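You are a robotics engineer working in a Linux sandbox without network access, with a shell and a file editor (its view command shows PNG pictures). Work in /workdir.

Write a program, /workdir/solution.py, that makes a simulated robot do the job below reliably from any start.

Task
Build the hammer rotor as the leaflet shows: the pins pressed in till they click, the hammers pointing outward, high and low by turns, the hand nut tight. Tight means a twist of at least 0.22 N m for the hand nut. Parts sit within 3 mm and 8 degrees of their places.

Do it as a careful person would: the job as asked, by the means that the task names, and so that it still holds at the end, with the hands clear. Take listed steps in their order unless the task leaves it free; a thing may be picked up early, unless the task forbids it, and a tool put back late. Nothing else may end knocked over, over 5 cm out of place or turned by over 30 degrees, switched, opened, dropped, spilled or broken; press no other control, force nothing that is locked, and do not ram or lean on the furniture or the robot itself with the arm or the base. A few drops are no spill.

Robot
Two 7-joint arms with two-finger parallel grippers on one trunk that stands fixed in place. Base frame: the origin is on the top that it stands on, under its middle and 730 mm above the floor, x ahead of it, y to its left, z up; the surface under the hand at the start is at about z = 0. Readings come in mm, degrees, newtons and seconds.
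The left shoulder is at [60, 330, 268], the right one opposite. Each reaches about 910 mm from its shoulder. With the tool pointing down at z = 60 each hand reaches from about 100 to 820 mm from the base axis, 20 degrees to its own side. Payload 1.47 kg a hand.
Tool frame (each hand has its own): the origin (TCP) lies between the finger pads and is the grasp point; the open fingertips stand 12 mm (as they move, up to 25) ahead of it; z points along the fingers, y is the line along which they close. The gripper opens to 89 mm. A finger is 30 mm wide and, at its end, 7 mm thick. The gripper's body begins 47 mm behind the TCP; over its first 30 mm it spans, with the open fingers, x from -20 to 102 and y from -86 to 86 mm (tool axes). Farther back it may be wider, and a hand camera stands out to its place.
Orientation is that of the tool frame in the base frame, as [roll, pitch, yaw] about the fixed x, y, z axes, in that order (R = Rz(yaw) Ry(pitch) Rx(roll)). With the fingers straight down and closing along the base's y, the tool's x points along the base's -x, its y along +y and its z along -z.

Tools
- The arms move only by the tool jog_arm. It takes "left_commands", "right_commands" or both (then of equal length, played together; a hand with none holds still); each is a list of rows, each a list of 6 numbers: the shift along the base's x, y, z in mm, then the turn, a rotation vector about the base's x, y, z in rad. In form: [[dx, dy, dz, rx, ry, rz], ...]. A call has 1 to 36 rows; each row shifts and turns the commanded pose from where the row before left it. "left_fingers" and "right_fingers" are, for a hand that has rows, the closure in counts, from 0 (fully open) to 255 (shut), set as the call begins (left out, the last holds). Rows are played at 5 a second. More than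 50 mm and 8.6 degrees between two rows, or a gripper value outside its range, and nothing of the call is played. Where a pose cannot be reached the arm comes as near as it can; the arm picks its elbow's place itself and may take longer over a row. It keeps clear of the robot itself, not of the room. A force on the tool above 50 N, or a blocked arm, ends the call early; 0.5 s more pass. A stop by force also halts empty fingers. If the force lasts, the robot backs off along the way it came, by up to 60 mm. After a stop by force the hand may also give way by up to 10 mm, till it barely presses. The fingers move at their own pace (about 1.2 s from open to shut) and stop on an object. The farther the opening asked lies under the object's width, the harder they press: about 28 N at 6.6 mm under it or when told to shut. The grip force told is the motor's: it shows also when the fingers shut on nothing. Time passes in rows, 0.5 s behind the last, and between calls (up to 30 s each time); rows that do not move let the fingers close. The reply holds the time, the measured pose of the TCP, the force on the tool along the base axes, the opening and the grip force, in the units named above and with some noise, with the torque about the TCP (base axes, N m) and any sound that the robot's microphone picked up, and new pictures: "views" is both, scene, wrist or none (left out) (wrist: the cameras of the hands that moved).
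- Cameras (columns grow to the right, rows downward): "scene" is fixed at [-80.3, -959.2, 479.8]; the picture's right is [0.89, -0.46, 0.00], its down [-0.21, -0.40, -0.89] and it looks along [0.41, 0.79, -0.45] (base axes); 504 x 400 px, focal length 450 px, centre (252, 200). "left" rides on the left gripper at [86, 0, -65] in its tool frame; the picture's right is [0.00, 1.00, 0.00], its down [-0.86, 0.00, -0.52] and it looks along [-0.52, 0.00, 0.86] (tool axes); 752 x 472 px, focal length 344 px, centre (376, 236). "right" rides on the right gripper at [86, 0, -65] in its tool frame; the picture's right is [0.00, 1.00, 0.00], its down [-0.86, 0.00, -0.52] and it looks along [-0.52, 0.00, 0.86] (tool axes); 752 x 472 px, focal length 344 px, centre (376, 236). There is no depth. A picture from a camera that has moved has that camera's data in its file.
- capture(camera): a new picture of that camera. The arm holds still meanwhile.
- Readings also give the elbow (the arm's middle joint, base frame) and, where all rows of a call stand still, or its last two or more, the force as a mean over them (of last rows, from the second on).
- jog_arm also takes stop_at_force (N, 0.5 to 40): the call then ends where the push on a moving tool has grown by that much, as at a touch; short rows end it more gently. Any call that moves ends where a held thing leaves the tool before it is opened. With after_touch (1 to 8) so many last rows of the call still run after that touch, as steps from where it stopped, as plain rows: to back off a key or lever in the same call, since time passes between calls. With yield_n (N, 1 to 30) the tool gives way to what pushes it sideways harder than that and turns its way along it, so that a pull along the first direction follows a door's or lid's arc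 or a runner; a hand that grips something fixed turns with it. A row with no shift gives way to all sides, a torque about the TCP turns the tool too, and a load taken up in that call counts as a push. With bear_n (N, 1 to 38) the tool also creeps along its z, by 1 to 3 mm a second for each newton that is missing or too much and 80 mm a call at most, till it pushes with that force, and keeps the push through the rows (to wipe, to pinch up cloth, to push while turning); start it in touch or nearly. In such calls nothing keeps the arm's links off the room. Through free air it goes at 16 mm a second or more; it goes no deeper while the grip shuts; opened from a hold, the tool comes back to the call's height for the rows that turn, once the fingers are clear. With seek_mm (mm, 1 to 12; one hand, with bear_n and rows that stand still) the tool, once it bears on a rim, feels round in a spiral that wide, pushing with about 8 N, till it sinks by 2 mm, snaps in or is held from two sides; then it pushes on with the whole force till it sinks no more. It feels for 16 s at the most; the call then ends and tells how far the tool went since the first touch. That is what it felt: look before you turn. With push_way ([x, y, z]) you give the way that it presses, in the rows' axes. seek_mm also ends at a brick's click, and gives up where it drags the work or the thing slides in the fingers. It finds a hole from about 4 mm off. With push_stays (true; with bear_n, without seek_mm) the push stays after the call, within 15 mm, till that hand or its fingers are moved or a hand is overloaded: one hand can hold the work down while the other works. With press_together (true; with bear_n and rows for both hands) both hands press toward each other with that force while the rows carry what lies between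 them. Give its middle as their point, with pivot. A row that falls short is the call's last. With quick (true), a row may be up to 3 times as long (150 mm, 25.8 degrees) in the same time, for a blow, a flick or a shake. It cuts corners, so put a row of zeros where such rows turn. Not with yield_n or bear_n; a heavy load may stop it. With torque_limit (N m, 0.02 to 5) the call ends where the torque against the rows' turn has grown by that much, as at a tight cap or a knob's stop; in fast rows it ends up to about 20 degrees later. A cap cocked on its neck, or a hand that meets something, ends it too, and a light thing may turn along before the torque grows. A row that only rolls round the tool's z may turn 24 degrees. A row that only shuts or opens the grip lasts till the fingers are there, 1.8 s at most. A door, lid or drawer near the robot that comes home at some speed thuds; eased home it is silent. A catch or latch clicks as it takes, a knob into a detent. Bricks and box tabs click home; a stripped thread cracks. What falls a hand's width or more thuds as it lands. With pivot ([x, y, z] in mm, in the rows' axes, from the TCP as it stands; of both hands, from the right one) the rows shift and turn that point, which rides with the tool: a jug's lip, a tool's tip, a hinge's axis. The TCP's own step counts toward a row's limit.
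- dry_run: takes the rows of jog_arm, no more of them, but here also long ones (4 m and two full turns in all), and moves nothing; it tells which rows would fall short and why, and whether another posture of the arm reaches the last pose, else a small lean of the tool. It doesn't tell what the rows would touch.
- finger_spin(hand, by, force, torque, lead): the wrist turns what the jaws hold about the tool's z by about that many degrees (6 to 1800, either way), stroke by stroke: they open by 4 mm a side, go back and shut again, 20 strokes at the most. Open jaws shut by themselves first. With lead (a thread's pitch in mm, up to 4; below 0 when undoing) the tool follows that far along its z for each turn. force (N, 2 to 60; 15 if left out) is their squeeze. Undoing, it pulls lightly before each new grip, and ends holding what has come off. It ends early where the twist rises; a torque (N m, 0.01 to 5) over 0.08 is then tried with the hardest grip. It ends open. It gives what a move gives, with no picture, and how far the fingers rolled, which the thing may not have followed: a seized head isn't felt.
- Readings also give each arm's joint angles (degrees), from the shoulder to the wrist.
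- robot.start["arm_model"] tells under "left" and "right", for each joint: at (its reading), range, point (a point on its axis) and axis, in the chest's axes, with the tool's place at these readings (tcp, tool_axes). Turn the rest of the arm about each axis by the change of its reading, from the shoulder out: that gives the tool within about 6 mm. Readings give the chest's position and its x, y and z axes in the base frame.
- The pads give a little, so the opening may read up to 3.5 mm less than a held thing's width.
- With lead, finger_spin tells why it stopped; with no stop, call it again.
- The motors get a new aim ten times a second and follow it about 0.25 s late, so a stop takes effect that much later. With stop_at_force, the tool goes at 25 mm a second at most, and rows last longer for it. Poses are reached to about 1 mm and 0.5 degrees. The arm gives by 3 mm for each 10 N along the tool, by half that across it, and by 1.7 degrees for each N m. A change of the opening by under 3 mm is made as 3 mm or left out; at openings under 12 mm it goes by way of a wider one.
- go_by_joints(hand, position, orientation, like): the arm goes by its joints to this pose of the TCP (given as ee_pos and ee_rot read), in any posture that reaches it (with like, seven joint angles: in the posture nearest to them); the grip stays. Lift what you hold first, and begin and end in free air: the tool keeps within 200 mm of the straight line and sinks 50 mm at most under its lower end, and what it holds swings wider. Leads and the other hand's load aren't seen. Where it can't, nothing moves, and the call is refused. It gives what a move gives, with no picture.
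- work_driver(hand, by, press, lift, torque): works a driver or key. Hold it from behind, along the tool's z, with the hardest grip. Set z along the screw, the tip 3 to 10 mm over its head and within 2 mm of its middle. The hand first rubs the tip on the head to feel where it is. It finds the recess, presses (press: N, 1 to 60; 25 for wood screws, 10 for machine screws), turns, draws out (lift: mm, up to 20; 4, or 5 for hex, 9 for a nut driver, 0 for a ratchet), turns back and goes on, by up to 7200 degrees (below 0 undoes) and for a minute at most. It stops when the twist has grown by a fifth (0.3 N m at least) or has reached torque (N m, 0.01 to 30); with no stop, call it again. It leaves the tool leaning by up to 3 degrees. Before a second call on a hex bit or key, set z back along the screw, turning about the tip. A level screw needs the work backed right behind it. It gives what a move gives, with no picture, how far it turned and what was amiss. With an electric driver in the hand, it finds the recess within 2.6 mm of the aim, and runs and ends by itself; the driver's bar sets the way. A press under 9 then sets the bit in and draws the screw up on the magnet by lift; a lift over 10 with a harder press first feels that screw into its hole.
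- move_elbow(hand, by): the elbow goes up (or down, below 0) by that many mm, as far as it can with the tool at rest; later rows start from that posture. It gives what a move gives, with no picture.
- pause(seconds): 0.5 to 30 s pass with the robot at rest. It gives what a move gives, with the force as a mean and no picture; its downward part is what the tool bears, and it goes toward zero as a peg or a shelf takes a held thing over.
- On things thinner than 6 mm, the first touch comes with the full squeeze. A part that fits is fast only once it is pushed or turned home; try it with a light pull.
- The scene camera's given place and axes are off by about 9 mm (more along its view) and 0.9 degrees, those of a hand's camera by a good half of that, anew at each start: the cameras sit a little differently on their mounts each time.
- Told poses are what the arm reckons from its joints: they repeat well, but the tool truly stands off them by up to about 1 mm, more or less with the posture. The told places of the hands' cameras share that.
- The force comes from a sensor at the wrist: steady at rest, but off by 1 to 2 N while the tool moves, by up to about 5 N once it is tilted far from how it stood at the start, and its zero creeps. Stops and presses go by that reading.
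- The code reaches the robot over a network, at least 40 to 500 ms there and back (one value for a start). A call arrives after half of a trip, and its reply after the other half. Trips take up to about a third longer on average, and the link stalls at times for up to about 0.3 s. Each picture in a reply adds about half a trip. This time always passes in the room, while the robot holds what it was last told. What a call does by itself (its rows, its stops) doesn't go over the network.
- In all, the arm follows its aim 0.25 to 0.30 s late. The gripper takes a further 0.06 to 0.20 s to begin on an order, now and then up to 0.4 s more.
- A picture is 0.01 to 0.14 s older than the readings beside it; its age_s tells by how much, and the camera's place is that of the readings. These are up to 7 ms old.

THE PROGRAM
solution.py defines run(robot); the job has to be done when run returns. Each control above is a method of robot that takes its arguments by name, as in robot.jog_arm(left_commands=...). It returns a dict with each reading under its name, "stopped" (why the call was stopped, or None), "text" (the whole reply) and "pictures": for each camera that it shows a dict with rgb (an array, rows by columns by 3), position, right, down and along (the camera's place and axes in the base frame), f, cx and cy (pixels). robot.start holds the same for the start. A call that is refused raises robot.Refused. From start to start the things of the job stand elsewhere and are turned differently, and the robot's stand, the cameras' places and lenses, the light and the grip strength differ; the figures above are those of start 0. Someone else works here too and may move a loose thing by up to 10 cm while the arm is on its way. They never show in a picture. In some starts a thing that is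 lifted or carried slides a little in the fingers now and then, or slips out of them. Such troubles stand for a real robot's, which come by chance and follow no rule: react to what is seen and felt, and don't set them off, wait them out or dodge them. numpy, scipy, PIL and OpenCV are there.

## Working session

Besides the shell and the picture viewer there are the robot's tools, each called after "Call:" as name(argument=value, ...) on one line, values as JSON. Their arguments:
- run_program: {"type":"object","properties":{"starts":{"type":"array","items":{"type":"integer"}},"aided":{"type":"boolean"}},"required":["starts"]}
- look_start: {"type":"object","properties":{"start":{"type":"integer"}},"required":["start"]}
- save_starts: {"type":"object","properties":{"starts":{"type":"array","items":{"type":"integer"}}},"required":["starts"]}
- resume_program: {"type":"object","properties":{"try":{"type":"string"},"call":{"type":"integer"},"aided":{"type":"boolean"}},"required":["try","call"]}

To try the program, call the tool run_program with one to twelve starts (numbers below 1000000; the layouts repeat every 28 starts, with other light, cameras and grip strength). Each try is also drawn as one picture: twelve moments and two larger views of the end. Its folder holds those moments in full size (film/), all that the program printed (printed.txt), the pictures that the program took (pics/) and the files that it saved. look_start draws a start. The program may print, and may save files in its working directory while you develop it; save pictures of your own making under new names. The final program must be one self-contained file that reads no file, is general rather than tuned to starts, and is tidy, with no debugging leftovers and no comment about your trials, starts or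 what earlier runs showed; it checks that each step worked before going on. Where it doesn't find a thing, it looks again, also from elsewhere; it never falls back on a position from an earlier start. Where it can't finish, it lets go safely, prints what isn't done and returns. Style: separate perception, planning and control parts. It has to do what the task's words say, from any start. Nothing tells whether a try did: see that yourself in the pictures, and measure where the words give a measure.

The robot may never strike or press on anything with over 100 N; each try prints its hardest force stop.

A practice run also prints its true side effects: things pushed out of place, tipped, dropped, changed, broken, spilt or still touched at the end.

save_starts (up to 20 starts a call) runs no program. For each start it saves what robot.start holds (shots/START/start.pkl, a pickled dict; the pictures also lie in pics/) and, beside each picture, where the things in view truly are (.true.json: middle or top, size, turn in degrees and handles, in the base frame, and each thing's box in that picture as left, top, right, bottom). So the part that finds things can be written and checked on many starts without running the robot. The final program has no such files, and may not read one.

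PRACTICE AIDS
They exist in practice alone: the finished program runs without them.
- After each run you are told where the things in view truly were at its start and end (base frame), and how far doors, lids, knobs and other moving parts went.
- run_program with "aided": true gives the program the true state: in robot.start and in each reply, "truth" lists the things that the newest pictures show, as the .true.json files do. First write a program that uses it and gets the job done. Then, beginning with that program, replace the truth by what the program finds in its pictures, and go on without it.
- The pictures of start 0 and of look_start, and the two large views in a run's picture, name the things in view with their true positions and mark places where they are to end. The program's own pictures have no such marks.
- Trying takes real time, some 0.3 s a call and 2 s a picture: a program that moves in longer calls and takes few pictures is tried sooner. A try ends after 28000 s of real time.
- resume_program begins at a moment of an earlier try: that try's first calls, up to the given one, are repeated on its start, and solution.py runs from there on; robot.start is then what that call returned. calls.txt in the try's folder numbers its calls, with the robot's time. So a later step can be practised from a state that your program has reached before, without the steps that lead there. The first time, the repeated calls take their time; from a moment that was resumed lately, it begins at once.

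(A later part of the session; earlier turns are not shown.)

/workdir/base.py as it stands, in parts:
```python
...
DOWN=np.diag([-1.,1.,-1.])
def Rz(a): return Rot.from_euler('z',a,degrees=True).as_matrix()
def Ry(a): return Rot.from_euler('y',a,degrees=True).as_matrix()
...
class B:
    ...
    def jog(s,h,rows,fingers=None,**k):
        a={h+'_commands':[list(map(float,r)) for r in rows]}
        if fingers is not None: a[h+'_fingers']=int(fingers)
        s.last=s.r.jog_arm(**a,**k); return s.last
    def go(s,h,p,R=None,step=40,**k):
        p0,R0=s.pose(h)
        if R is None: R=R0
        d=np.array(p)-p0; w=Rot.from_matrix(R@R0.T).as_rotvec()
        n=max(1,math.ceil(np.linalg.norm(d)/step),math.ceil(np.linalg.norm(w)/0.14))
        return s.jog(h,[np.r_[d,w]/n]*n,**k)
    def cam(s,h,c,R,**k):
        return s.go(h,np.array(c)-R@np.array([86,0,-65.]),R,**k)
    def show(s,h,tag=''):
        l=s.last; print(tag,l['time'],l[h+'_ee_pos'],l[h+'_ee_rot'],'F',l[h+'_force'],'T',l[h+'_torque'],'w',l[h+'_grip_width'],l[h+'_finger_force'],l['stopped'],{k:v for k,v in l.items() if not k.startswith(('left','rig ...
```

```bash
cd /workdir; ls runs/004_start0 runs/004_start0/pics runs/004_start0/film; cut -c1-260 runs/004_start0/printed.txt | head -60; head -5 runs/004_start0/calls.txt | cut -c1-300
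```

```text
runs/004_start0:
calls.txt
film
film.png
pics
printed.txt
solution.py

runs/004_start0/film:
00_0s.png
01_6s.png
02_6s.png
03_11s.png
04_11s.png
05_19s.png
06_19s.png
07_24s.png
08_24s.png
09_30s.png
10_30s.png
11_30s.png

runs/004_start0/pics:
000_left.json
000_left.png
000_right.json
000_right.png
000_scene.json
000_scene.png
002_right.json
002_right.png
004_left.json
004_left.png
007_left.json
007_left.png
009_left.json
009_left.png
011_left.json
011_left.png
013_left.json
013_left.png
016_left.json
016_left.png
018_left.json
018_left.png
020_left.json
020_left.png
022_left.json
022_left.png
025_left.json
025_left.png
 1.9 [400.0, -450.1, 280.5] [-180.0, 0.3, 179.9] F [0.2, -0.2, 0.3] T [0.02, 0.03, 0.01] w 88.9 0.1 None {}
taken dict_keys(['stopped', 'text', 'taken', 'truth', 'pictures'])
 4.0 [485.1, -130.7, 267.7] [179.9, 25.1, -179.8] F [-0.4, -0.1, 0.3] T [0.01, -0.05, 0.06] w 88.9 0.0 None {}
time: 4.0
left_ee_pos: [485.1, -130.7, 267.7]
left_ee_rot: [179.9, 25.1, -179.8]
left_force: [-0.4, -0.1, 0.3]
left_torque: [0.01, -0.05, 0.06]
left_grip_width: 88.9
left_finger_force: 0.0
left_joint angles: [46.0, 18.4, 8.7, 92.9, -27.8, 56.7, -112.9]
left_elbow: [153.0, 222.1, 530.1]
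right_ee_pos: [400.1, -450.0, 280.2]
right_ee_rot: [-180.0, 0.1, 179.9]
right_force: [0.1, 0.1, 0.2]
right_torque: [-0.03, 0.01, 0.0]
right_grip_width: 88.9
right_finger_force: 0.0
right_joint angles: [60.8, -54.4, -55.1, 127.2, -41.9, 91.0, -159.9]
right_elbow: [-10.1, -544.1, 463.1]
left joints allow a turn about the tool's z of: [60.0, -300.0]
chest position: [-0.1, 0.1, 268.2]
chest axes: [[1.0, 0.0, 0.0], [0.0, 1.0, 0.0], [0.0, 0.0, 1.0]]
 5.7 [575.7, 1.0, 266.9] [-179.9, 25.2, 179.7] F [-0.1, 0.2, -0.1] T [-0.01, -0.03, 0.05] w 88.9 0.0 None {}
 7.0 [575.4, -89.9, 268.0] [180.0, 25.0, -179.8] F [-0.3, 0.0, 0.3] T [-0.01, -0.01, 0.05] w 88.9 0.2 None {}
 8.4 [575.2, -179.7, 266.6] [-180.0, 24.9, -179.9] F [0.0, 0.0, 0.1] T [0.0, 0.02, 0.06] w 88.9 0.1 None {}
 10.4 [575.2, -222.8, 268.2] [-179.9, 25.0, -179.9] F [-0.2, 0.0, -0.1] T [0.01, -0.03, 0.05] w 88.9 0.0 None {}
 11.4 [569.7, -226.4, 257.2] [179.9, 23.7, 179.6] F [-0.5, -0.2, -0.1] T [0.03, -0.06, 0.06] w 88.9 0.1 None {}
 13.6 [540.5, -181.3, 178.6] [-179.8, 15.0, -179.9] F [-0.3, 0.0, 0.0] T [0.01, -0.04, 0.04] w 88.9 0.1 None {}
 14.9 [539.3, -90.6, 179.8] [-179.6, 15.1, -179.9] F [-0.1, -0.3, 0.3] T [0.04, -0.02, 0.03] w 88.9 0.0 None {}
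 16.3 [539.8, 0.5, 179.4] [179.8, 14.9, -180.0] F [-0.1, 0.1, 0.0] T [0.0, -0.02, 0.04] w 88.9 0.1 None {}
[{'name': 'rotor hub', 'centre': [386.0, -169.0, 53.0], 'size': [110.0, 110.0, 107.0], 'yaw': -69.0, 'tilt': 0, 'foot_top_z': [0.0, 107.0]}, {'name': 'short spacer', 'centre': [290.0, 71.0, 13.0], 'size': [20.0, 19.0, 10.0], 'yaw': -104.0, 'tilt': 0, 'foot_top
0 19.5 [350.6, 150.7, 250.4] [179.8, 0.0, 179.9] F [0.0, 0.0, 0.2] T [0.0, 0.0, 0.01] w 88.9 0.1 None {}
50 20.7 [350.6, 150.7, 250.3] [179.8, 0.0, 179.9] F [0.0, 0.0, 0.3] T [0.01, 0.0, 0.01] w 72.1 0.1 None {}
100 21.9 [350.6, 150.7, 250.3] [179.8, 0.0, 179.9] F [0.0, 0.0, 0.2] T [0.0, 0.0, 0.01] w 53.9 0.1 None {}
150 23.2 [350.6, 150.7, 250.3] [179.8, 0.0, 179.9] F [0.0, 0.0, 0.2] T [0.0, 0.0, 0.02] w 36.8 0.1 None {}
200 24.4 [350.6, 150.7, 250.2] [179.8, 0.0, 179.9] F [0.1, 0.1, 0.3] T [-0.01, 0.01, 0.01] w 18.9 0.0 None {}
220 25.4 [350.6, 150.7, 250.2] [179.8, 0.0, 179.9] F [0.2, -0.1, 0.2] T [0.02, 0.03, 0.01] w 11.9 0.1 None {}
240 26.4 [350.6, 150.7, 250.1] [179.8, 0.0, 180.0] F [0.1, 0.0, 0.2] T [0.0, 0.02, 0.01] w 5.9 0.2 None {}
255 27.6 [350.6, 150.6, 250.1] [179.8, 0.0, 179.9] F [0.2, 0.0, 0.2] T [0.0, 0.02, 0.02] w 0.0 22.6 None {}
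0 29.9 [350.7, 150.7, 250.0] [179.8, 0.0, 180.0] F [0.2, 0.1, 0.2] T [-0.01, 0.02, 0.01] w 88.5 0.1 None {}
1 1.9 s jog_arm
2 1.9 s capture
3 4.0 s jog_arm
4 4.1 s capture
5 5.7 s jog_arm
```

```bash
cd /workdir; cat > mont.py <<'E'
import sys
from PIL import Image
# usage: mont.py out cols scale rot files...
out,cols,sc,rot=sys.argv[1],int(sys.argv[2]),float(sys.argv[3]),int(sys.argv[4])
ims=[]
for f in sys.argv[5:]:
    box=None
    if '@' in f: f,b=f.split('@'); box=tuple(map(int,b.split(',')))
    m=Image.open(f).convert('RGB').rotate(rot)
    if box: m=m.crop(box)
    ims.append(m.resize((int(m.width*sc),int(m.height*sc)),Image.LANCZOS))
w=max(m.width for m in ims);h=max(m.height for m in ims)
W=Image.new('RGB',(w*cols,h*((len(ims)+cols-1)//cols)))
for i,m in enumerate(ims): W.paste(m,((i%cols)*w,(i//cols)*h))
W.save(out)
E
cd runs/004_start0/pics; python3 ../../../mont.py /workdir/v/a.png 2 1 180 004_left.png 009_left.png 011_left.png 020_left.png 025_left.png 002_right.png
```

```text
(no output)
```

View /workdir/v/a.png

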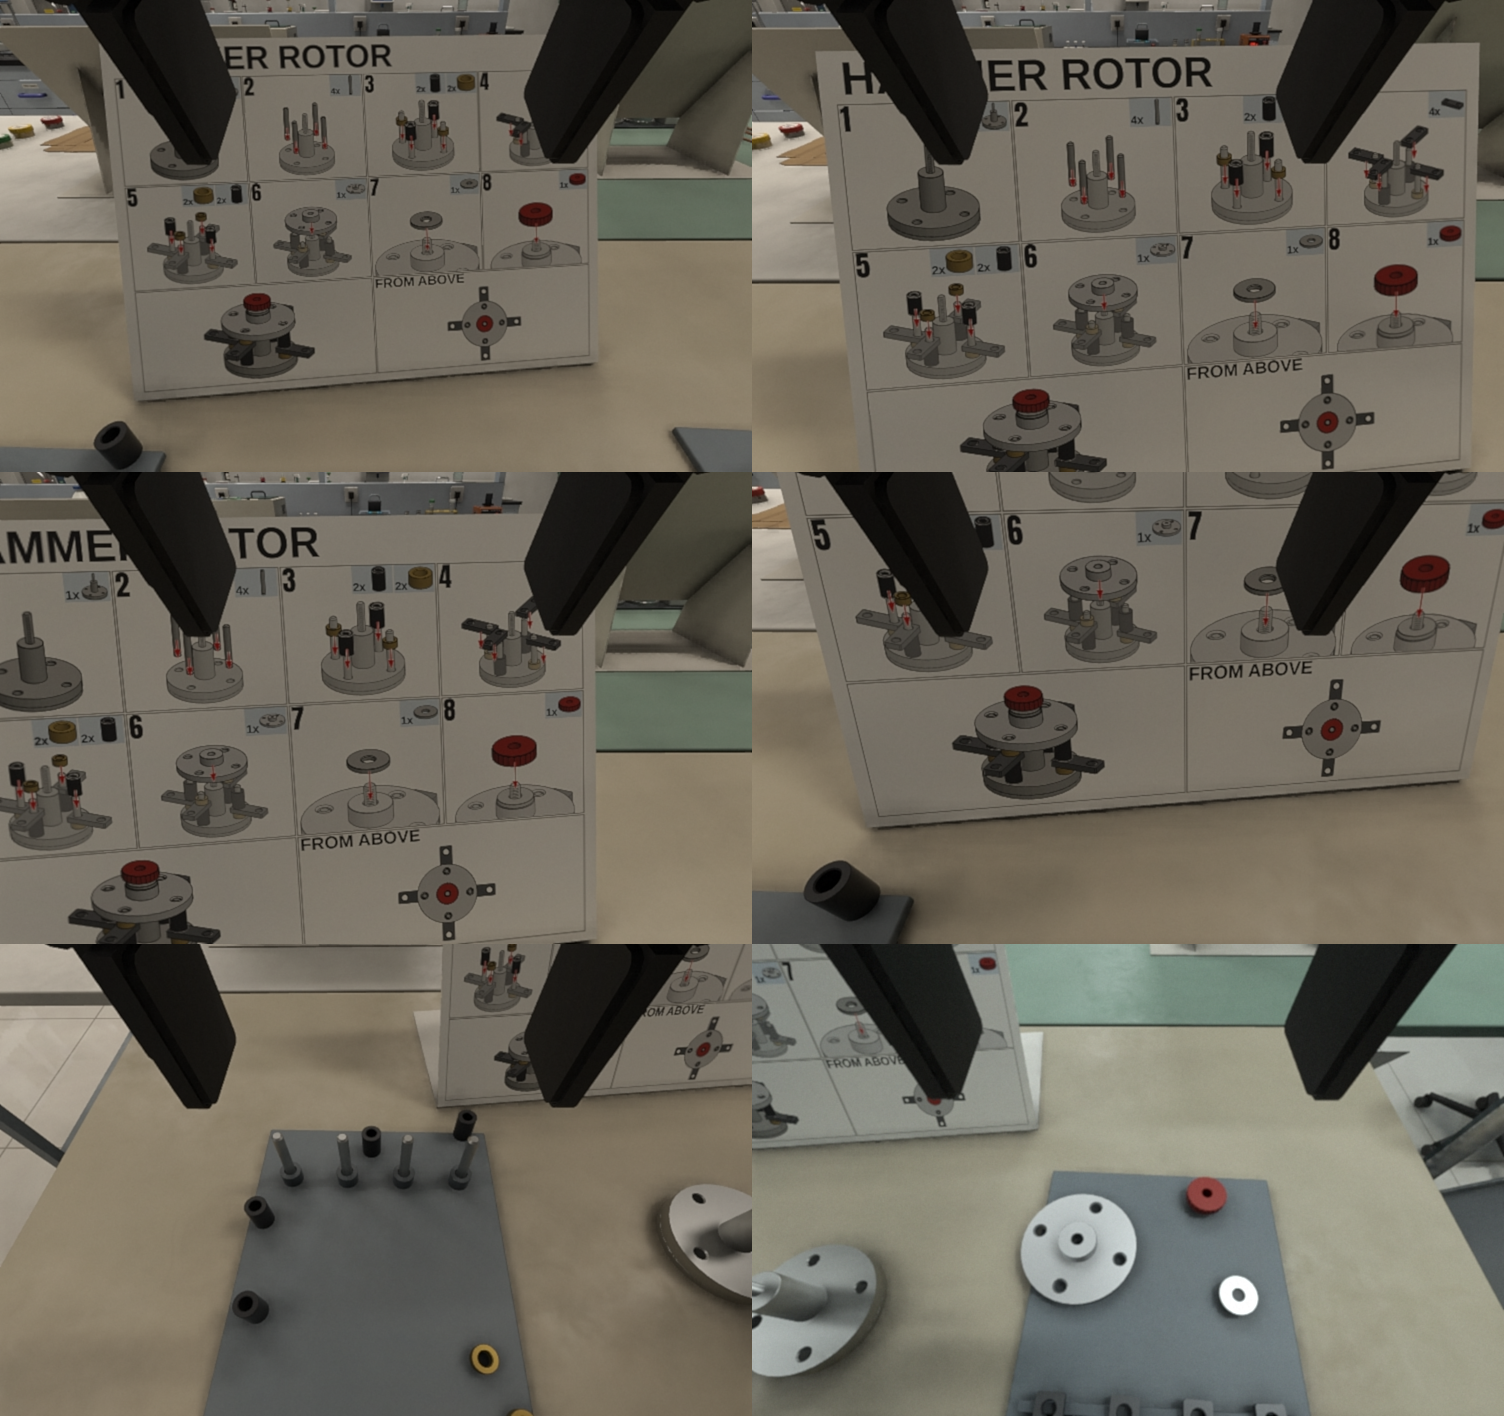

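```bash
cd /workdir/runs/004_start0/pics; python3 ../../../mont.py /workdir/v/a.png 1 2.5 180 009_left.png@90,90,730,390  020_left.png@90,180,730,330
```

```text
(no output)
```

View /workdir/v/a.png

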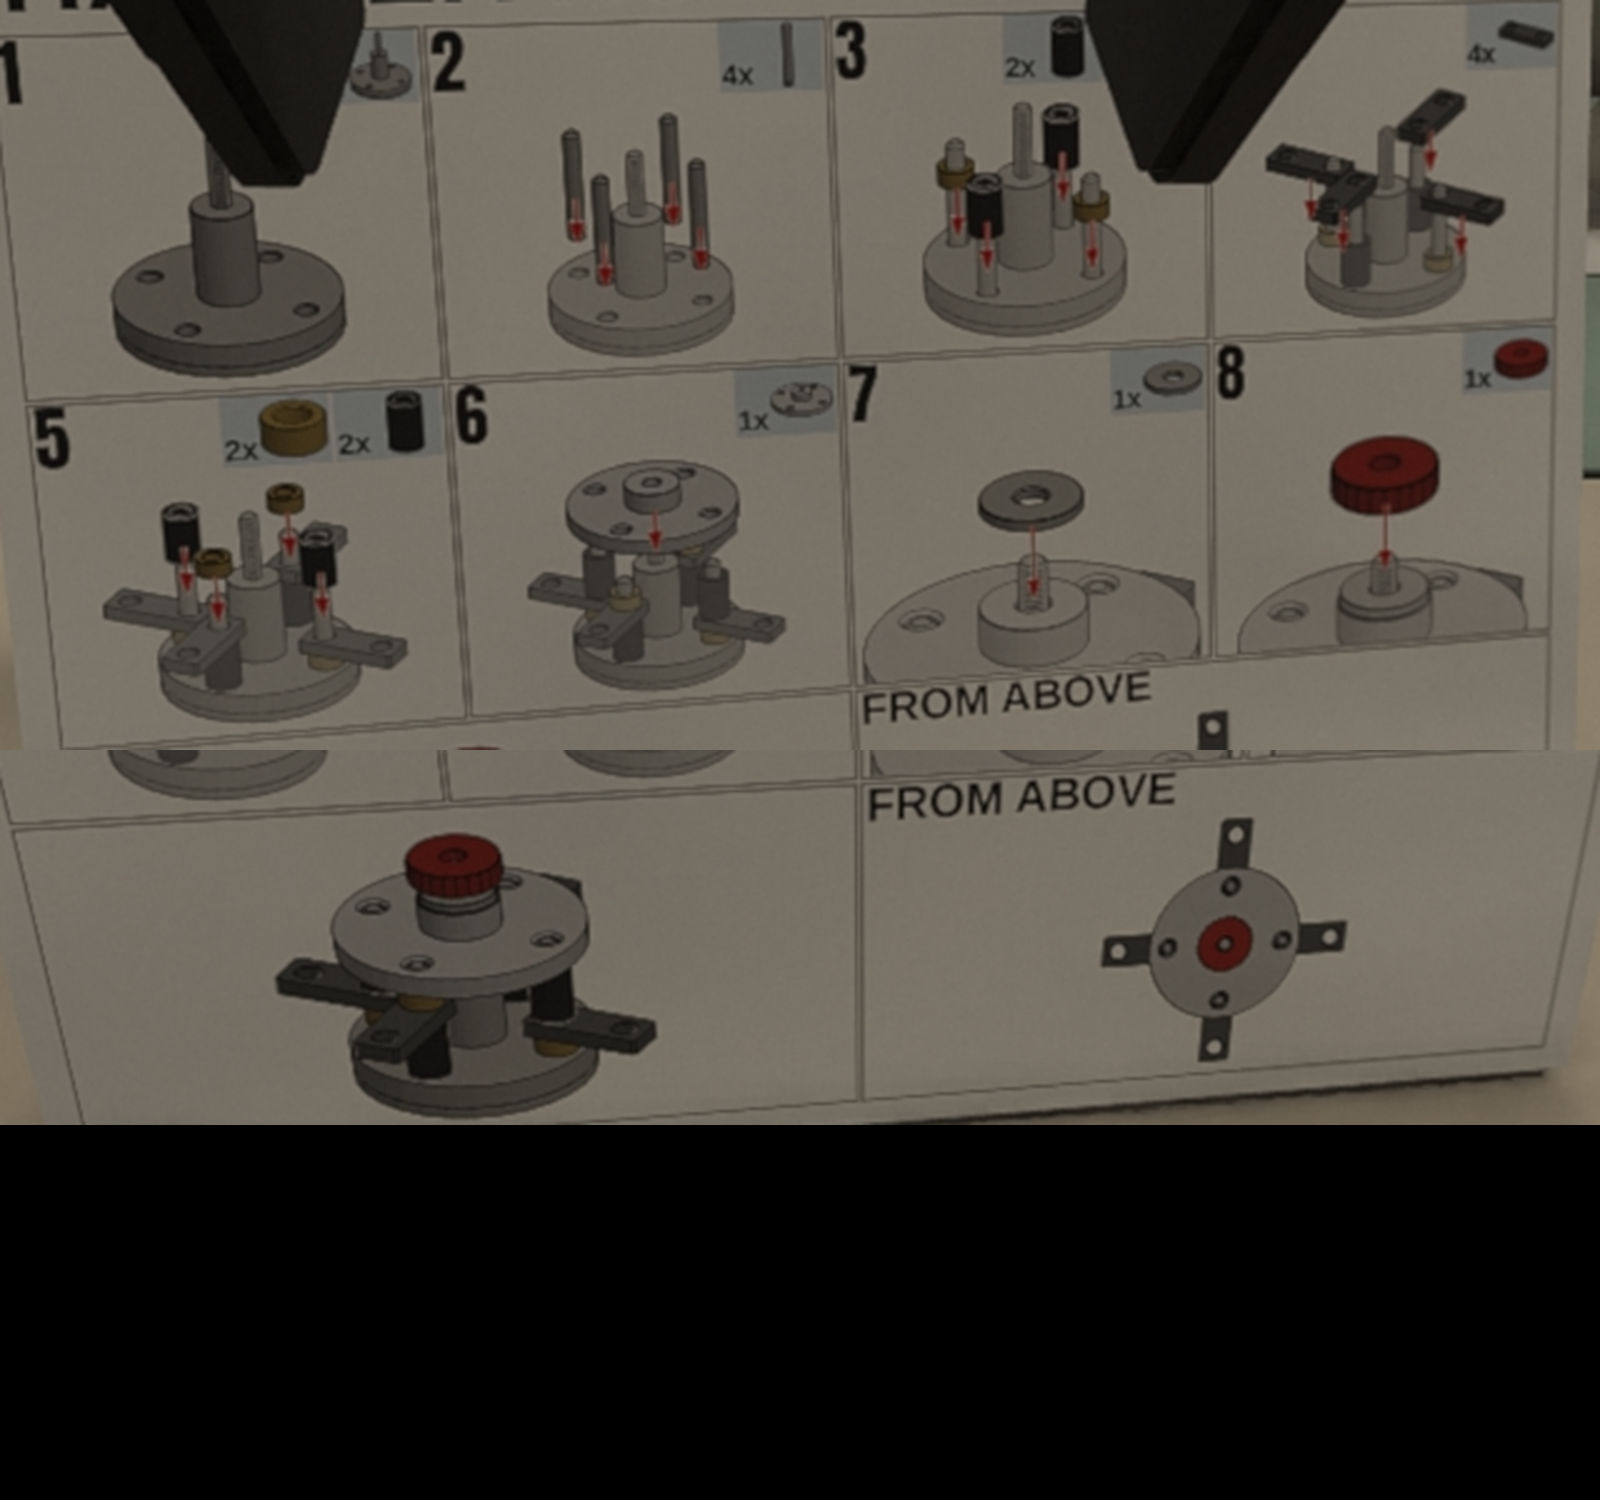

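```bash
cd /workdir; cat base.py > solution.py; cat >> solution.py <<'E'
def view(b,h,target,dist,yaw,tilt,log,tag):
    R=Rz(yaw)@Ry(tilt)@DOWN
    c=np.array(target)-dist*(R@np.array([-0.515,0,0.857]))
    b.cam(h,c,R)
    r=b.jog(h,[[0]*6],views='wrist')
    log.append(dict(tag=tag,h=h,pic=r['pictures'][h],pos=r[h+'_ee_pos'],rot=r[h+'_ee_rot'],q=r[h+'_joint angles'],truth=r.get('truth')))
def run(robot):
    b=B(robot); log=[]
    hub=[386,-169,18]
    b.go('left',[380,250,300],DOWN)
    for yaw,tilt,d in ((0,31,280),(45,10,260),(90,0,260),(130,15,270),(60,-15,280),(0,0,260),(-45,10,260),(-45,25,300)):
        view(b,'right',hub,d,yaw,tilt,log,'hub')
    for tag,t in (('disc',[441,-402,20]),('nut',[510,-535,20]),('washer',[393,-548,17]),('hammer',[287,-472,19])):
        for yaw,tilt,d in ((0,31,180),(0,-15,190),(-70,0,170)):
            view(b,'right',t,d,yaw,tilt,log,tag)
    for tag,t in (('pin',[454,150,60]),('long',[326,252,25]),('short',[270,60,15])):
        for yaw,tilt,d in ((0,31,180),(0,-15,190),(-70,0,170)):
            view(b,'left',t,d,yaw,tilt,log,tag)
    pickle.dump(log,open('log.pkl','wb'))
    b.go('left',[330,-40,60],DOWN)
    for f in (0,60,120,160,200,230,255):
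        b.jog('left',[[0]*6],fingers=f)
        b.go('left',[330,-40,30],DOWN)
        b.jog('left',[[0,0,-1,0,0,0]]*25,stop_at_force=4); b.show('left',f)
        b.last=robot.pause(seconds=0.5); b.show('left',f)
        b.jog('left',[[0,0,20,0,0,0]]); b.show('left',f)
    print(b.last['text'])
    print(robot.dry_run(left_commands=[[100,0,0,0,0,0],[600,0,0,0,0,0]]))
    print(robot.dry_run(left_commands=[[100,0,0,0,0,0]]))
    print(robot.dry_run(left_commands=[[0,0,0,0,0,-2.5]]))
E
```

```text
(no output)
```

Call:
run_program(starts=[0], aided=true)

```text
start 0: the program ran to its end; ended at 140 s after 98 calls; force stops 0; side effects: none; picture: runs/005_start0/film.png
truly, at the start (base frame, mm): rotor hub middle [386.0, -169.0, 53.0], turned -69.0 degrees; short spacer middle [290.0, 71.0, 13.0], turned -104.0 degrees; mill hammer middle [291.0, -388.0, 19.0], turned -3.0 degrees; long spacer middle [491.0, 157.0, 23.0], turned -106.0 degrees; long spacer middle [326.0, 252.0, 23.0], turned -116.0 degrees; mill hammer middle [288.0, -444.0, 19.0], turned -6.0 degrees; short spacer middle [248.0, 52.0, 13.0], turned -14.0 degrees; mill hammer middle [286.0, -500.0, 19.0], turned -5.0 degrees; long spacer middle [512.0, 58.0, 23.0], turned 108.0 degrees; long spacer middle [410.0, 260.0, 23.0], turned -112.0 degrees; mill hammer middle [283.0, -556.0, 19.0], turned -1.0 degrees; rotor disc middle [441.0, -402.0, 20.0], turned -110.0 degrees; rotor washer middle [393.0, -548.0, 17.0], turned -93.0 degrees; hammer pin middle [456.0, 237.0, 43.0], turned -92.0 degrees; hammer pin middle [454.0, 181.0, 43.0], turned -92.0 degrees; hammer pin middle [453.0, 126.0, 43.0], turned -92.0 degrees
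truly, at the end (base frame, mm): rotor hub middle [386.0, -169.0, 53.0], turned -69.0 degrees; short spacer middle [290.0, 71.0, 13.0], turned -104.0 degrees; mill hammer middle [291.0, -388.0, 19.0], turned -3.0 degrees; mill hammer middle [288.0, -444.0, 19.0], turned -6.0 degrees; short spacer middle [110.0, 45.0, 5.0], turned 103.0 degrees; short spacer middle [248.0, 52.0, 13.0], turned -14.0 degrees; mill hammer middle [286.0, -500.0, 19.0], turned -5.0 degrees; long spacer middle [512.0, 58.0, 23.0], turned 108.0 degrees; mill hammer middle [283.0, -556.0, 19.0], turned -1.0 degrees; rotor disc middle [441.0, -402.0, 20.0], turned -110.0 degrees; rotor washer middle [393.0, -548.0, 17.0], turned -93.0 degrees; hammer pin middle [451.0, 70.0, 43.0], turned -92.0 degrees; hand nut middle [494.0, -531.0, 16.0], turned -102.0 degrees; hammer board middle [377.0, -477.0, 8.0], turned -93.0 degrees; spacer board middle [369.0, 156.0, 12.0], turned -92.0 degrees; leaflet middle [671.0, -121.0, 133.0], turned -85.0 degrees
e shoulder); short by 0.0 mm and 44.0 degrees; another posture of the arm reaches the last pose)', 'left hand would fall short': 'row 1 (row 1: joint 7 at its end (1 is at the shoulder); short by 0.0 mm and 44.0 degrees; another posture of the arm reaches the last pose)', 'truth': [{'name': 'rotor hub', 'centre': [386.0, -169.0, 53.0], 'size': [110.0, 110.0, 107.0], 'yaw': -69.0, 'tilt': 0, 'foot_top_z': [0.0, 107.0]}, {'name': 'short spacer', 'centre': [290.0, 71.0, 13.0], 'size': [20.0, 19.0, 10.0], 'yaw': -104.0, 'tilt': 0, 'foot_top_z': [8.0, 18.0]}, {'name': 'mill hammer', 'centre': [291.0, -388.0, 19.0], 'size': [58.0, 22.0, 8.0], 'yaw': -3.0, 'tilt': 0, 'foot_top_z': [15.0, 23.0]}, {'name': 'long spacer', 'centre': [491.0, 157.0, 23.0], 'size':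 [20.0, 19.0, 30.0], 'yaw': -106.0, 'tilt': 0, 'foot_top_z': [8.0, 38.0]}, {'name': 'long spacer', 'centre': [326.0, 252.0, 23.0], 'size': [20.0, 19.0, 30.0], 'yaw': -116.0, 'tilt': 0, 'foot_top_z': [8.0, 38.0]}, {'name': 'mill hammer', 'centre': [288.0, -444.0, 19.0], 'size': [58.0, 22.0, 8.0], 'yaw': -6.0, 'tilt': 0, 'foot_top_z': [15.0, 23.0]}, {'name': 'short spacer', 'centre': [110.0, 45.0, 5.0], 'size': [20.0, 19.0, 10.0], 'yaw': 103.0, 'tilt': 0, 'foot_top_z': [0.0, 10.0]}, {'name': 'short spacer', 'centre': [248.0, 52.0, 13.0], 'size': [20.0, 19.0, 10.0], 'yaw': -14.0, 'tilt': 0, 'foot_top_z': [8.0, 18.0]}, {'name': 'mill hammer', 'centre': [286.0, -500.0, 19.0], 'size': [58.0, 22.0, 8.0], 'yaw': -5.0, 'tilt': 0, 'foot_top_z': [15.0, 23.0]}, {'name': 'long spacer', 'centre': [512.0, 58.0, 23.0], 'size': [20.0, 19.0, 30.0], 'yaw': 108.0, 'tilt': 0, 'foot_top_z': [8.0, 38.0]}, {'name': 'long spacer', 'centre': [410.0, 260.0, 23.0], 'size': [20.0, 19.0, 30.0], 'yaw': -112.0, 'tilt': 0, 'foot_top_z': [8.0, 38.0]}, {'name': 'mill hammer', 'centre': [283.0, -556.0, 19.0], 'size': [58.0, 22.0, 8.0], 'yaw': -1.0, 'tilt': 0, 'foot_top_z': [15.0, 23.0]}, {'name': 'rotor disc', 'centre': [441.0, -402.0, 20.0], 'size': [110.0, 110.0, 24.0], 'yaw': -110.0, 'tilt': 0, 'foot_top_z': [8.0, 32.0]}, {'name': 'rotor washer', 'centre': [393.0, -548.0, 17.0], 'size': [34.0, 34.0, 4.0], 'yaw': -93.0, 'tilt': 0, 'foot_top_z': [15.0, 19.0]}, {'name': 'hammer pin', 'centre': [456.0, 237.0, 43.0], 'size': [10.0, 10.0, 70.0], 'yaw': -92.0, 'tilt': 0, 'foot_top_z': [8.0, 78.0]}, {'name': 'hammer pin', 'centre': [454.0, 181.0, 43.0], 'size': [10.0, 10.0, 70.0], 'yaw': -92.0, 'tilt': 0, 'foot_top_z': [8.0, 78.0]}], 'pictures': {}}
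```

```bash
cd /workdir/runs/005_start0; cut -c1-230 printed.txt | grep -v '^left_\|^right_\|^chest'; ls pics | grep png | tr '\n' ' '; cd pics; P=($(ls *_right.png | tail -n +2)); L=($(ls *_left.png | tail -n +2)); B=@206,96,546,376; python3 ../../../mont.py /workdir/v/a.png 4 1.2 180 ${P[0]}$B ${P[4]}$B ${P[8]}$B ${P[9]}$B ${P[11]}$B ${P[12]}$B ${P[15]}$B ${P[17]}$B ${P[18]}$B ${P[19]}$B ${L[0]}$B ${L[1]}$B ${L[3]}$B ${L[4]}$B ${L[6]}$B ${L[7]}$B
```

```text
0 99.6 [330.2, -39.6, 12.7] [-179.7, 0.1, -179.8] F [-0.4, -0.2, 1.1] T [0.05, -0.01, 0.01] w 88.9 0.1 stopped in row 21 (left hand): the force on the tool changed by as much as was asked; the commanded pose now lies on the row's 
0 100.7 [330.3, -39.5, 12.7] [-179.7, 0.1, -179.8] F [-0.3, -0.3, 1.2] T [0.06, -0.01, 0.01] w 88.9 0.0 None {}
0 101.5 [330.1, -39.5, 32.3] [-179.6, 0.2, -179.8] F [-0.1, -0.4, 0.7] T [0.06, -0.02, 0.0] w 88.9 0.0 None {}
60 107.2 [330.2, -40.6, 19.4] [179.8, -0.1, -179.8] F [0.0, 0.6, 2.2] T [0.01, 0.02, 0.0] w 67.9 0.1 stopped in row 15 (left hand): the force on the tool changed by as much as was asked; the commanded pose now lies on the row's li
60 108.3 [330.2, -40.6, 19.4] [179.8, -0.1, -179.9] F [0.0, 0.5, 1.9] T [0.0, 0.01, 0.0] w 67.9 0.1 None {}
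60 109.1 [329.1, -39.7, 39.2] [179.8, 0.0, -179.9] F [0.0, -0.3, 0.6] T [0.05, -0.01, -0.01] w 67.9 0.0 None {}
120 113.8 [330.7, -40.7, 23.5] [-179.9, -0.2, -179.9] F [-0.3, 0.1, 1.0] T [0.04, -0.02, 0.01] w 46.9 0.1 stopped in row 10 (left hand): the force on the tool changed by as much as was asked; the commanded pose now lies on the row
120 114.9 [330.7, -40.8, 23.5] [-179.8, -0.2, -179.9] F [0.0, 0.1, 0.9] T [0.04, -0.02, 0.01] w 46.9 0.4 None {}
120 115.7 [330.6, -40.5, 43.2] [-179.8, -0.2, -179.9] F [0.2, -0.2, 0.5] T [0.04, 0.01, -0.01] w 46.9 0.0 None {}
160 119.9 [330.3, -40.2, 24.7] [179.8, 0.1, -179.9] F [0.2, 0.2, 1.2] T [0.04, 0.02, 0.0] w 32.9 0.0 stopped in row 9 (left hand): the force on the tool changed by as much as was asked; the commanded pose now lies on the row's lin
160 121.0 [330.3, -40.2, 24.7] [179.8, 0.1, -179.9] F [0.0, 0.2, 1.1] T [0.03, 0.02, 0.0] w 32.9 0.0 None {}
160 121.8 [330.3, -39.2, 45.1] [179.8, 0.1, -179.9] F [0.1, -0.1, 0.7] T [0.02, 0.01, -0.01] w 32.9 0.0 None {}
200 125.8 [330.2, -40.4, 25.2] [-180.0, 0.0, 179.8] F [-0.1, -0.1, 1.1] T [0.03, 0.0, 0.0] w 18.9 0.0 stopped in row 8 (left hand): the force on the tool changed by as much as was asked; the commanded pose now lies on the row's li
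200 126.9 [330.2, -40.4, 25.2] [-180.0, 0.0, 179.8] F [-0.1, -0.1, 0.8] T [0.04, 0.01, -0.01] w 18.9 0.1 None {}
200 127.7 [329.8, -39.9, 45.3] [-179.9, 0.0, 179.8] F [0.1, 0.0, 0.6] T [0.01, 0.0, -0.01] w 18.9 0.1 None {}
230 131.6 [330.6, -39.8, 25.1] [-180.0, 0.0, 179.8] F [-0.1, 0.1, 1.1] T [0.02, 0.0, 0.0] w 8.0 0.0 stopped in row 7 (left hand): the force on the tool changed by as much as was asked; the commanded pose now lies on the row's line
230 132.7 [330.6, -39.7, 25.1] [-179.9, 0.0, 179.8] F [-0.1, -0.1, 1.0] T [0.03, 0.01, 0.0] w 8.0 0.0 None {}
230 133.5 [329.8, -39.8, 45.3] [-179.9, 0.0, 179.8] F [0.0, -0.2, 0.5] T [0.04, -0.02, -0.01] w 8.0 0.0 None {}
255 137.4 [330.3, -39.5, 24.4] [-179.9, 0.0, -179.7] F [0.0, -0.1, 0.8] T [0.04, 0.01, 0.0] w 0.0 22.7 stopped in row 7 (left hand): the force on the tool changed by as much as was asked; the commanded pose now lies on the row's l
255 138.5 [330.3, -39.5, 24.4] [-179.9, 0.0, -179.7] F [0.1, -0.1, 0.8] T [0.02, 0.02, 0.0] w 0.0 22.7 None {}
255 139.3 [329.9, -39.8, 44.4] [-179.9, 0.0, -179.7] F [0.1, -0.2, 0.7] T [0.03, 0.01, 0.0] w 0.0 22.4 None {}
time: 139.3
left joints allow a turn about the tool's z of: [90.0, -270.0]
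{'stopped': None, 'text': 'left hand would fall short: row 2 (row 2: joint 1 at its end (1 is at the shoulder); short by 420.0 mm and 0.0 degrees; no clear posture reaches the last pose from here)', 'left hand would fall short': '
{'stopped': None, 'text': 'every row is in reach', 'every row is in reach': '', 'truth': [{'name': 'rotor hub', 'centre': [386.0, -169.0, 53.0], 'size': [110.0, 110.0, 107.0], 'yaw': -69.0, 'tilt': 0, 'foot_top_z': [0.0, 107.0]}, 
{'stopped': None, 'text': 'left hand would fall short: row 1 (row 1: joint 7 at its end (1 is at the shoulder); short by 0.0 mm and 44.0 degrees; another posture of the arm reaches the last pose)', 'left hand would fall short': 'r
000_left.png 000_right.png 000_scene.png 003_right.png 006_right.png 008_right.png 010_right.png 013_right.png 015_right.png 018_right.png 020_right.png 023_right.png 025_right.png 028_right.png 030_right.png 033_right.png 035_right.png 038_right.png 040_right.png 043_right.png 045_right.png 048_right.png 050_right.png 053_left.png 055_left.png 058_left.png 060_left.png 063_left.png 066_left.png 068_left.png 071_left.png 073_left.png 
```

View /workdir/v/a.png

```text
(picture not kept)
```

```bash
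cd /workdir; ls . runs runs/005_start0; grep -o "stopped in row 21.*" runs/005_start0/printed.txt | cut -c1-400; python3 -c "
import pickle
L=pickle.load(open('runs/005_start0/log.pkl','rb'))
T={}
for l in L:
    for t in l['truth']: T[t['name']]=t
for t in T.values(): print({k:v for k,v in t.items() if k!='box'})
import numpy as np
from scipy.spatial.transform import Rotation as Rot
np.set_printoptions(precision=4,suppress=True)
for l in L[:5]+L[-3:]:
    R=Rot.from_euler('xyz',l['rot'],degrees=True).as_matrix(); p=l['pic']
    print(l['h'],R.T@(p['position']-l['pos']),R.T@p['right'],R.T@p['along'],p['f'],p['cx'],p['cy'],l['q'])
"
```

```text
.:
base.py
mont.py
pics
runs
shots
solution.py
start0
tab.py
v

runs:
003_start25
004_start0
005_start0

runs/005_start0:
calls.txt
film
film.png
log.pkl
pics
printed.txt
solution.py
stopped in row 21 (left hand): the force on the tool changed by as much as was asked; the commanded pose now lies on the row's line, as far along as the tool got {'stopped in row 21 (left hand)': "the force on the tool changed by as much as was asked; the commanded pose now lies on the row's line, as far along as the tool got"}
{'name': 'rotor hub', 'centre': [386.0, -169.0, 53.0], 'size': [110.0, 110.0, 107.0], 'yaw': -69.0, 'tilt': 0, 'foot_top_z': [0.0, 107.0]}
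{'name': 'short spacer', 'centre': [248.0, 52.0, 13.0], 'size': [20.0, 19.0, 10.0], 'yaw': -14.0, 'tilt': 0, 'foot_top_z': [8.0, 18.0]}
{'name': 'mill hammer', 'centre': [283.0, -556.0, 19.0], 'size': [58.0, 22.0, 8.0], 'yaw': -1.0, 'tilt': 0, 'foot_top_z': [15.0, 23.0]}
{'name': 'long spacer', 'centre': [410.0, 260.0, 23.0], 'size': [20.0, 19.0, 30.0], 'yaw': -112.0, 'tilt': 0, 'foot_top_z': [8.0, 38.0]}
{'name': 'rotor disc', 'centre': [441.0, -402.0, 20.0], 'size': [110.0, 110.0, 24.0], 'yaw': -110.0, 'tilt': 0, 'foot_top_z': [8.0, 32.0]}
{'name': 'rotor washer', 'centre': [393.0, -548.0, 17.0], 'size': [34.0, 34.0, 4.0], 'yaw': -93.0, 'tilt': 0, 'foot_top_z': [15.0, 19.0]}
{'name': 'hammer pin', 'centre': [454.0, 181.0, 43.0], 'size': [10.0, 10.0, 70.0], 'yaw': -92.0, 'tilt': 0, 'foot_top_z': [8.0, 78.0]}
right [ 86.5623  -0.6    -65.2348] [-0.0001  1.      0.0001] [-0.5155 -0.0001  0.8569] 343.7 376.0 236.0 [133.2, -41.8, -98.2, 105.1, -21.1, 95.1, -134.8]
right [ 86.6275  -0.5802 -64.9423] [ 0.0006  1.0001 -0.0008] [-0.5171  0.0011  0.856 ] 343.7 376.0 236.0 [108.5, -47.2, -68.6, 134.1, -42.3, 83.1, -161.3]
right [ 86.7833  -0.5118 -65.1696] [ 0.0006  1.0001 -0.0008] [-0.5166  0.001   0.8563] 343.7 376.0 236.0 [135.0, -115.7, -49.6, 135.7, -79.3, 137.8, -175.4]
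right [ 86.4316  -0.5429 -64.6512] [ 0.0006  1.0001 -0.0016] [-0.5171  0.0018  0.856 ] 343.7 376.0 236.0 [135.5, -115.1, -49.7, 135.2, -79.0, 137.9, -175.4]
right [ 86.762   -0.5078 -65.0193] [ 0.0001  1.     -0.0017] [-0.5161  0.0015  0.8565] 343.7 376.0 236.0 [93.9, -115.5, -57.0, 157.6, -71.9, 111.3, -171.0]
left [ 86.5855   0.3425 -65.4193] [-0.0005  1.      0.0005] [-0.5163 -0.0007  0.8564] 343.7 376.0 236.0 [142.1, -84.8, -86.1, 122.1, -52.8, 93.6, -94.6]
left [ 86.5416  -0.028  -65.3248] [ 0.0006  1.     -0.0009] [-0.5149  0.0011  0.8573] 343.7 376.0 236.0 [139.8, -69.3, -70.4, 155.9, -77.4, 85.6, -61.4]
left [ 86.2733  -0.0547 -65.4   ] [0.0002 1.     0.0008] [-0.5164 -0.0007  0.8563] 343.7 376.0 236.0 [138.0, -81.3, -77.3, 146.4, -74.6, 89.7, -144.6]
```

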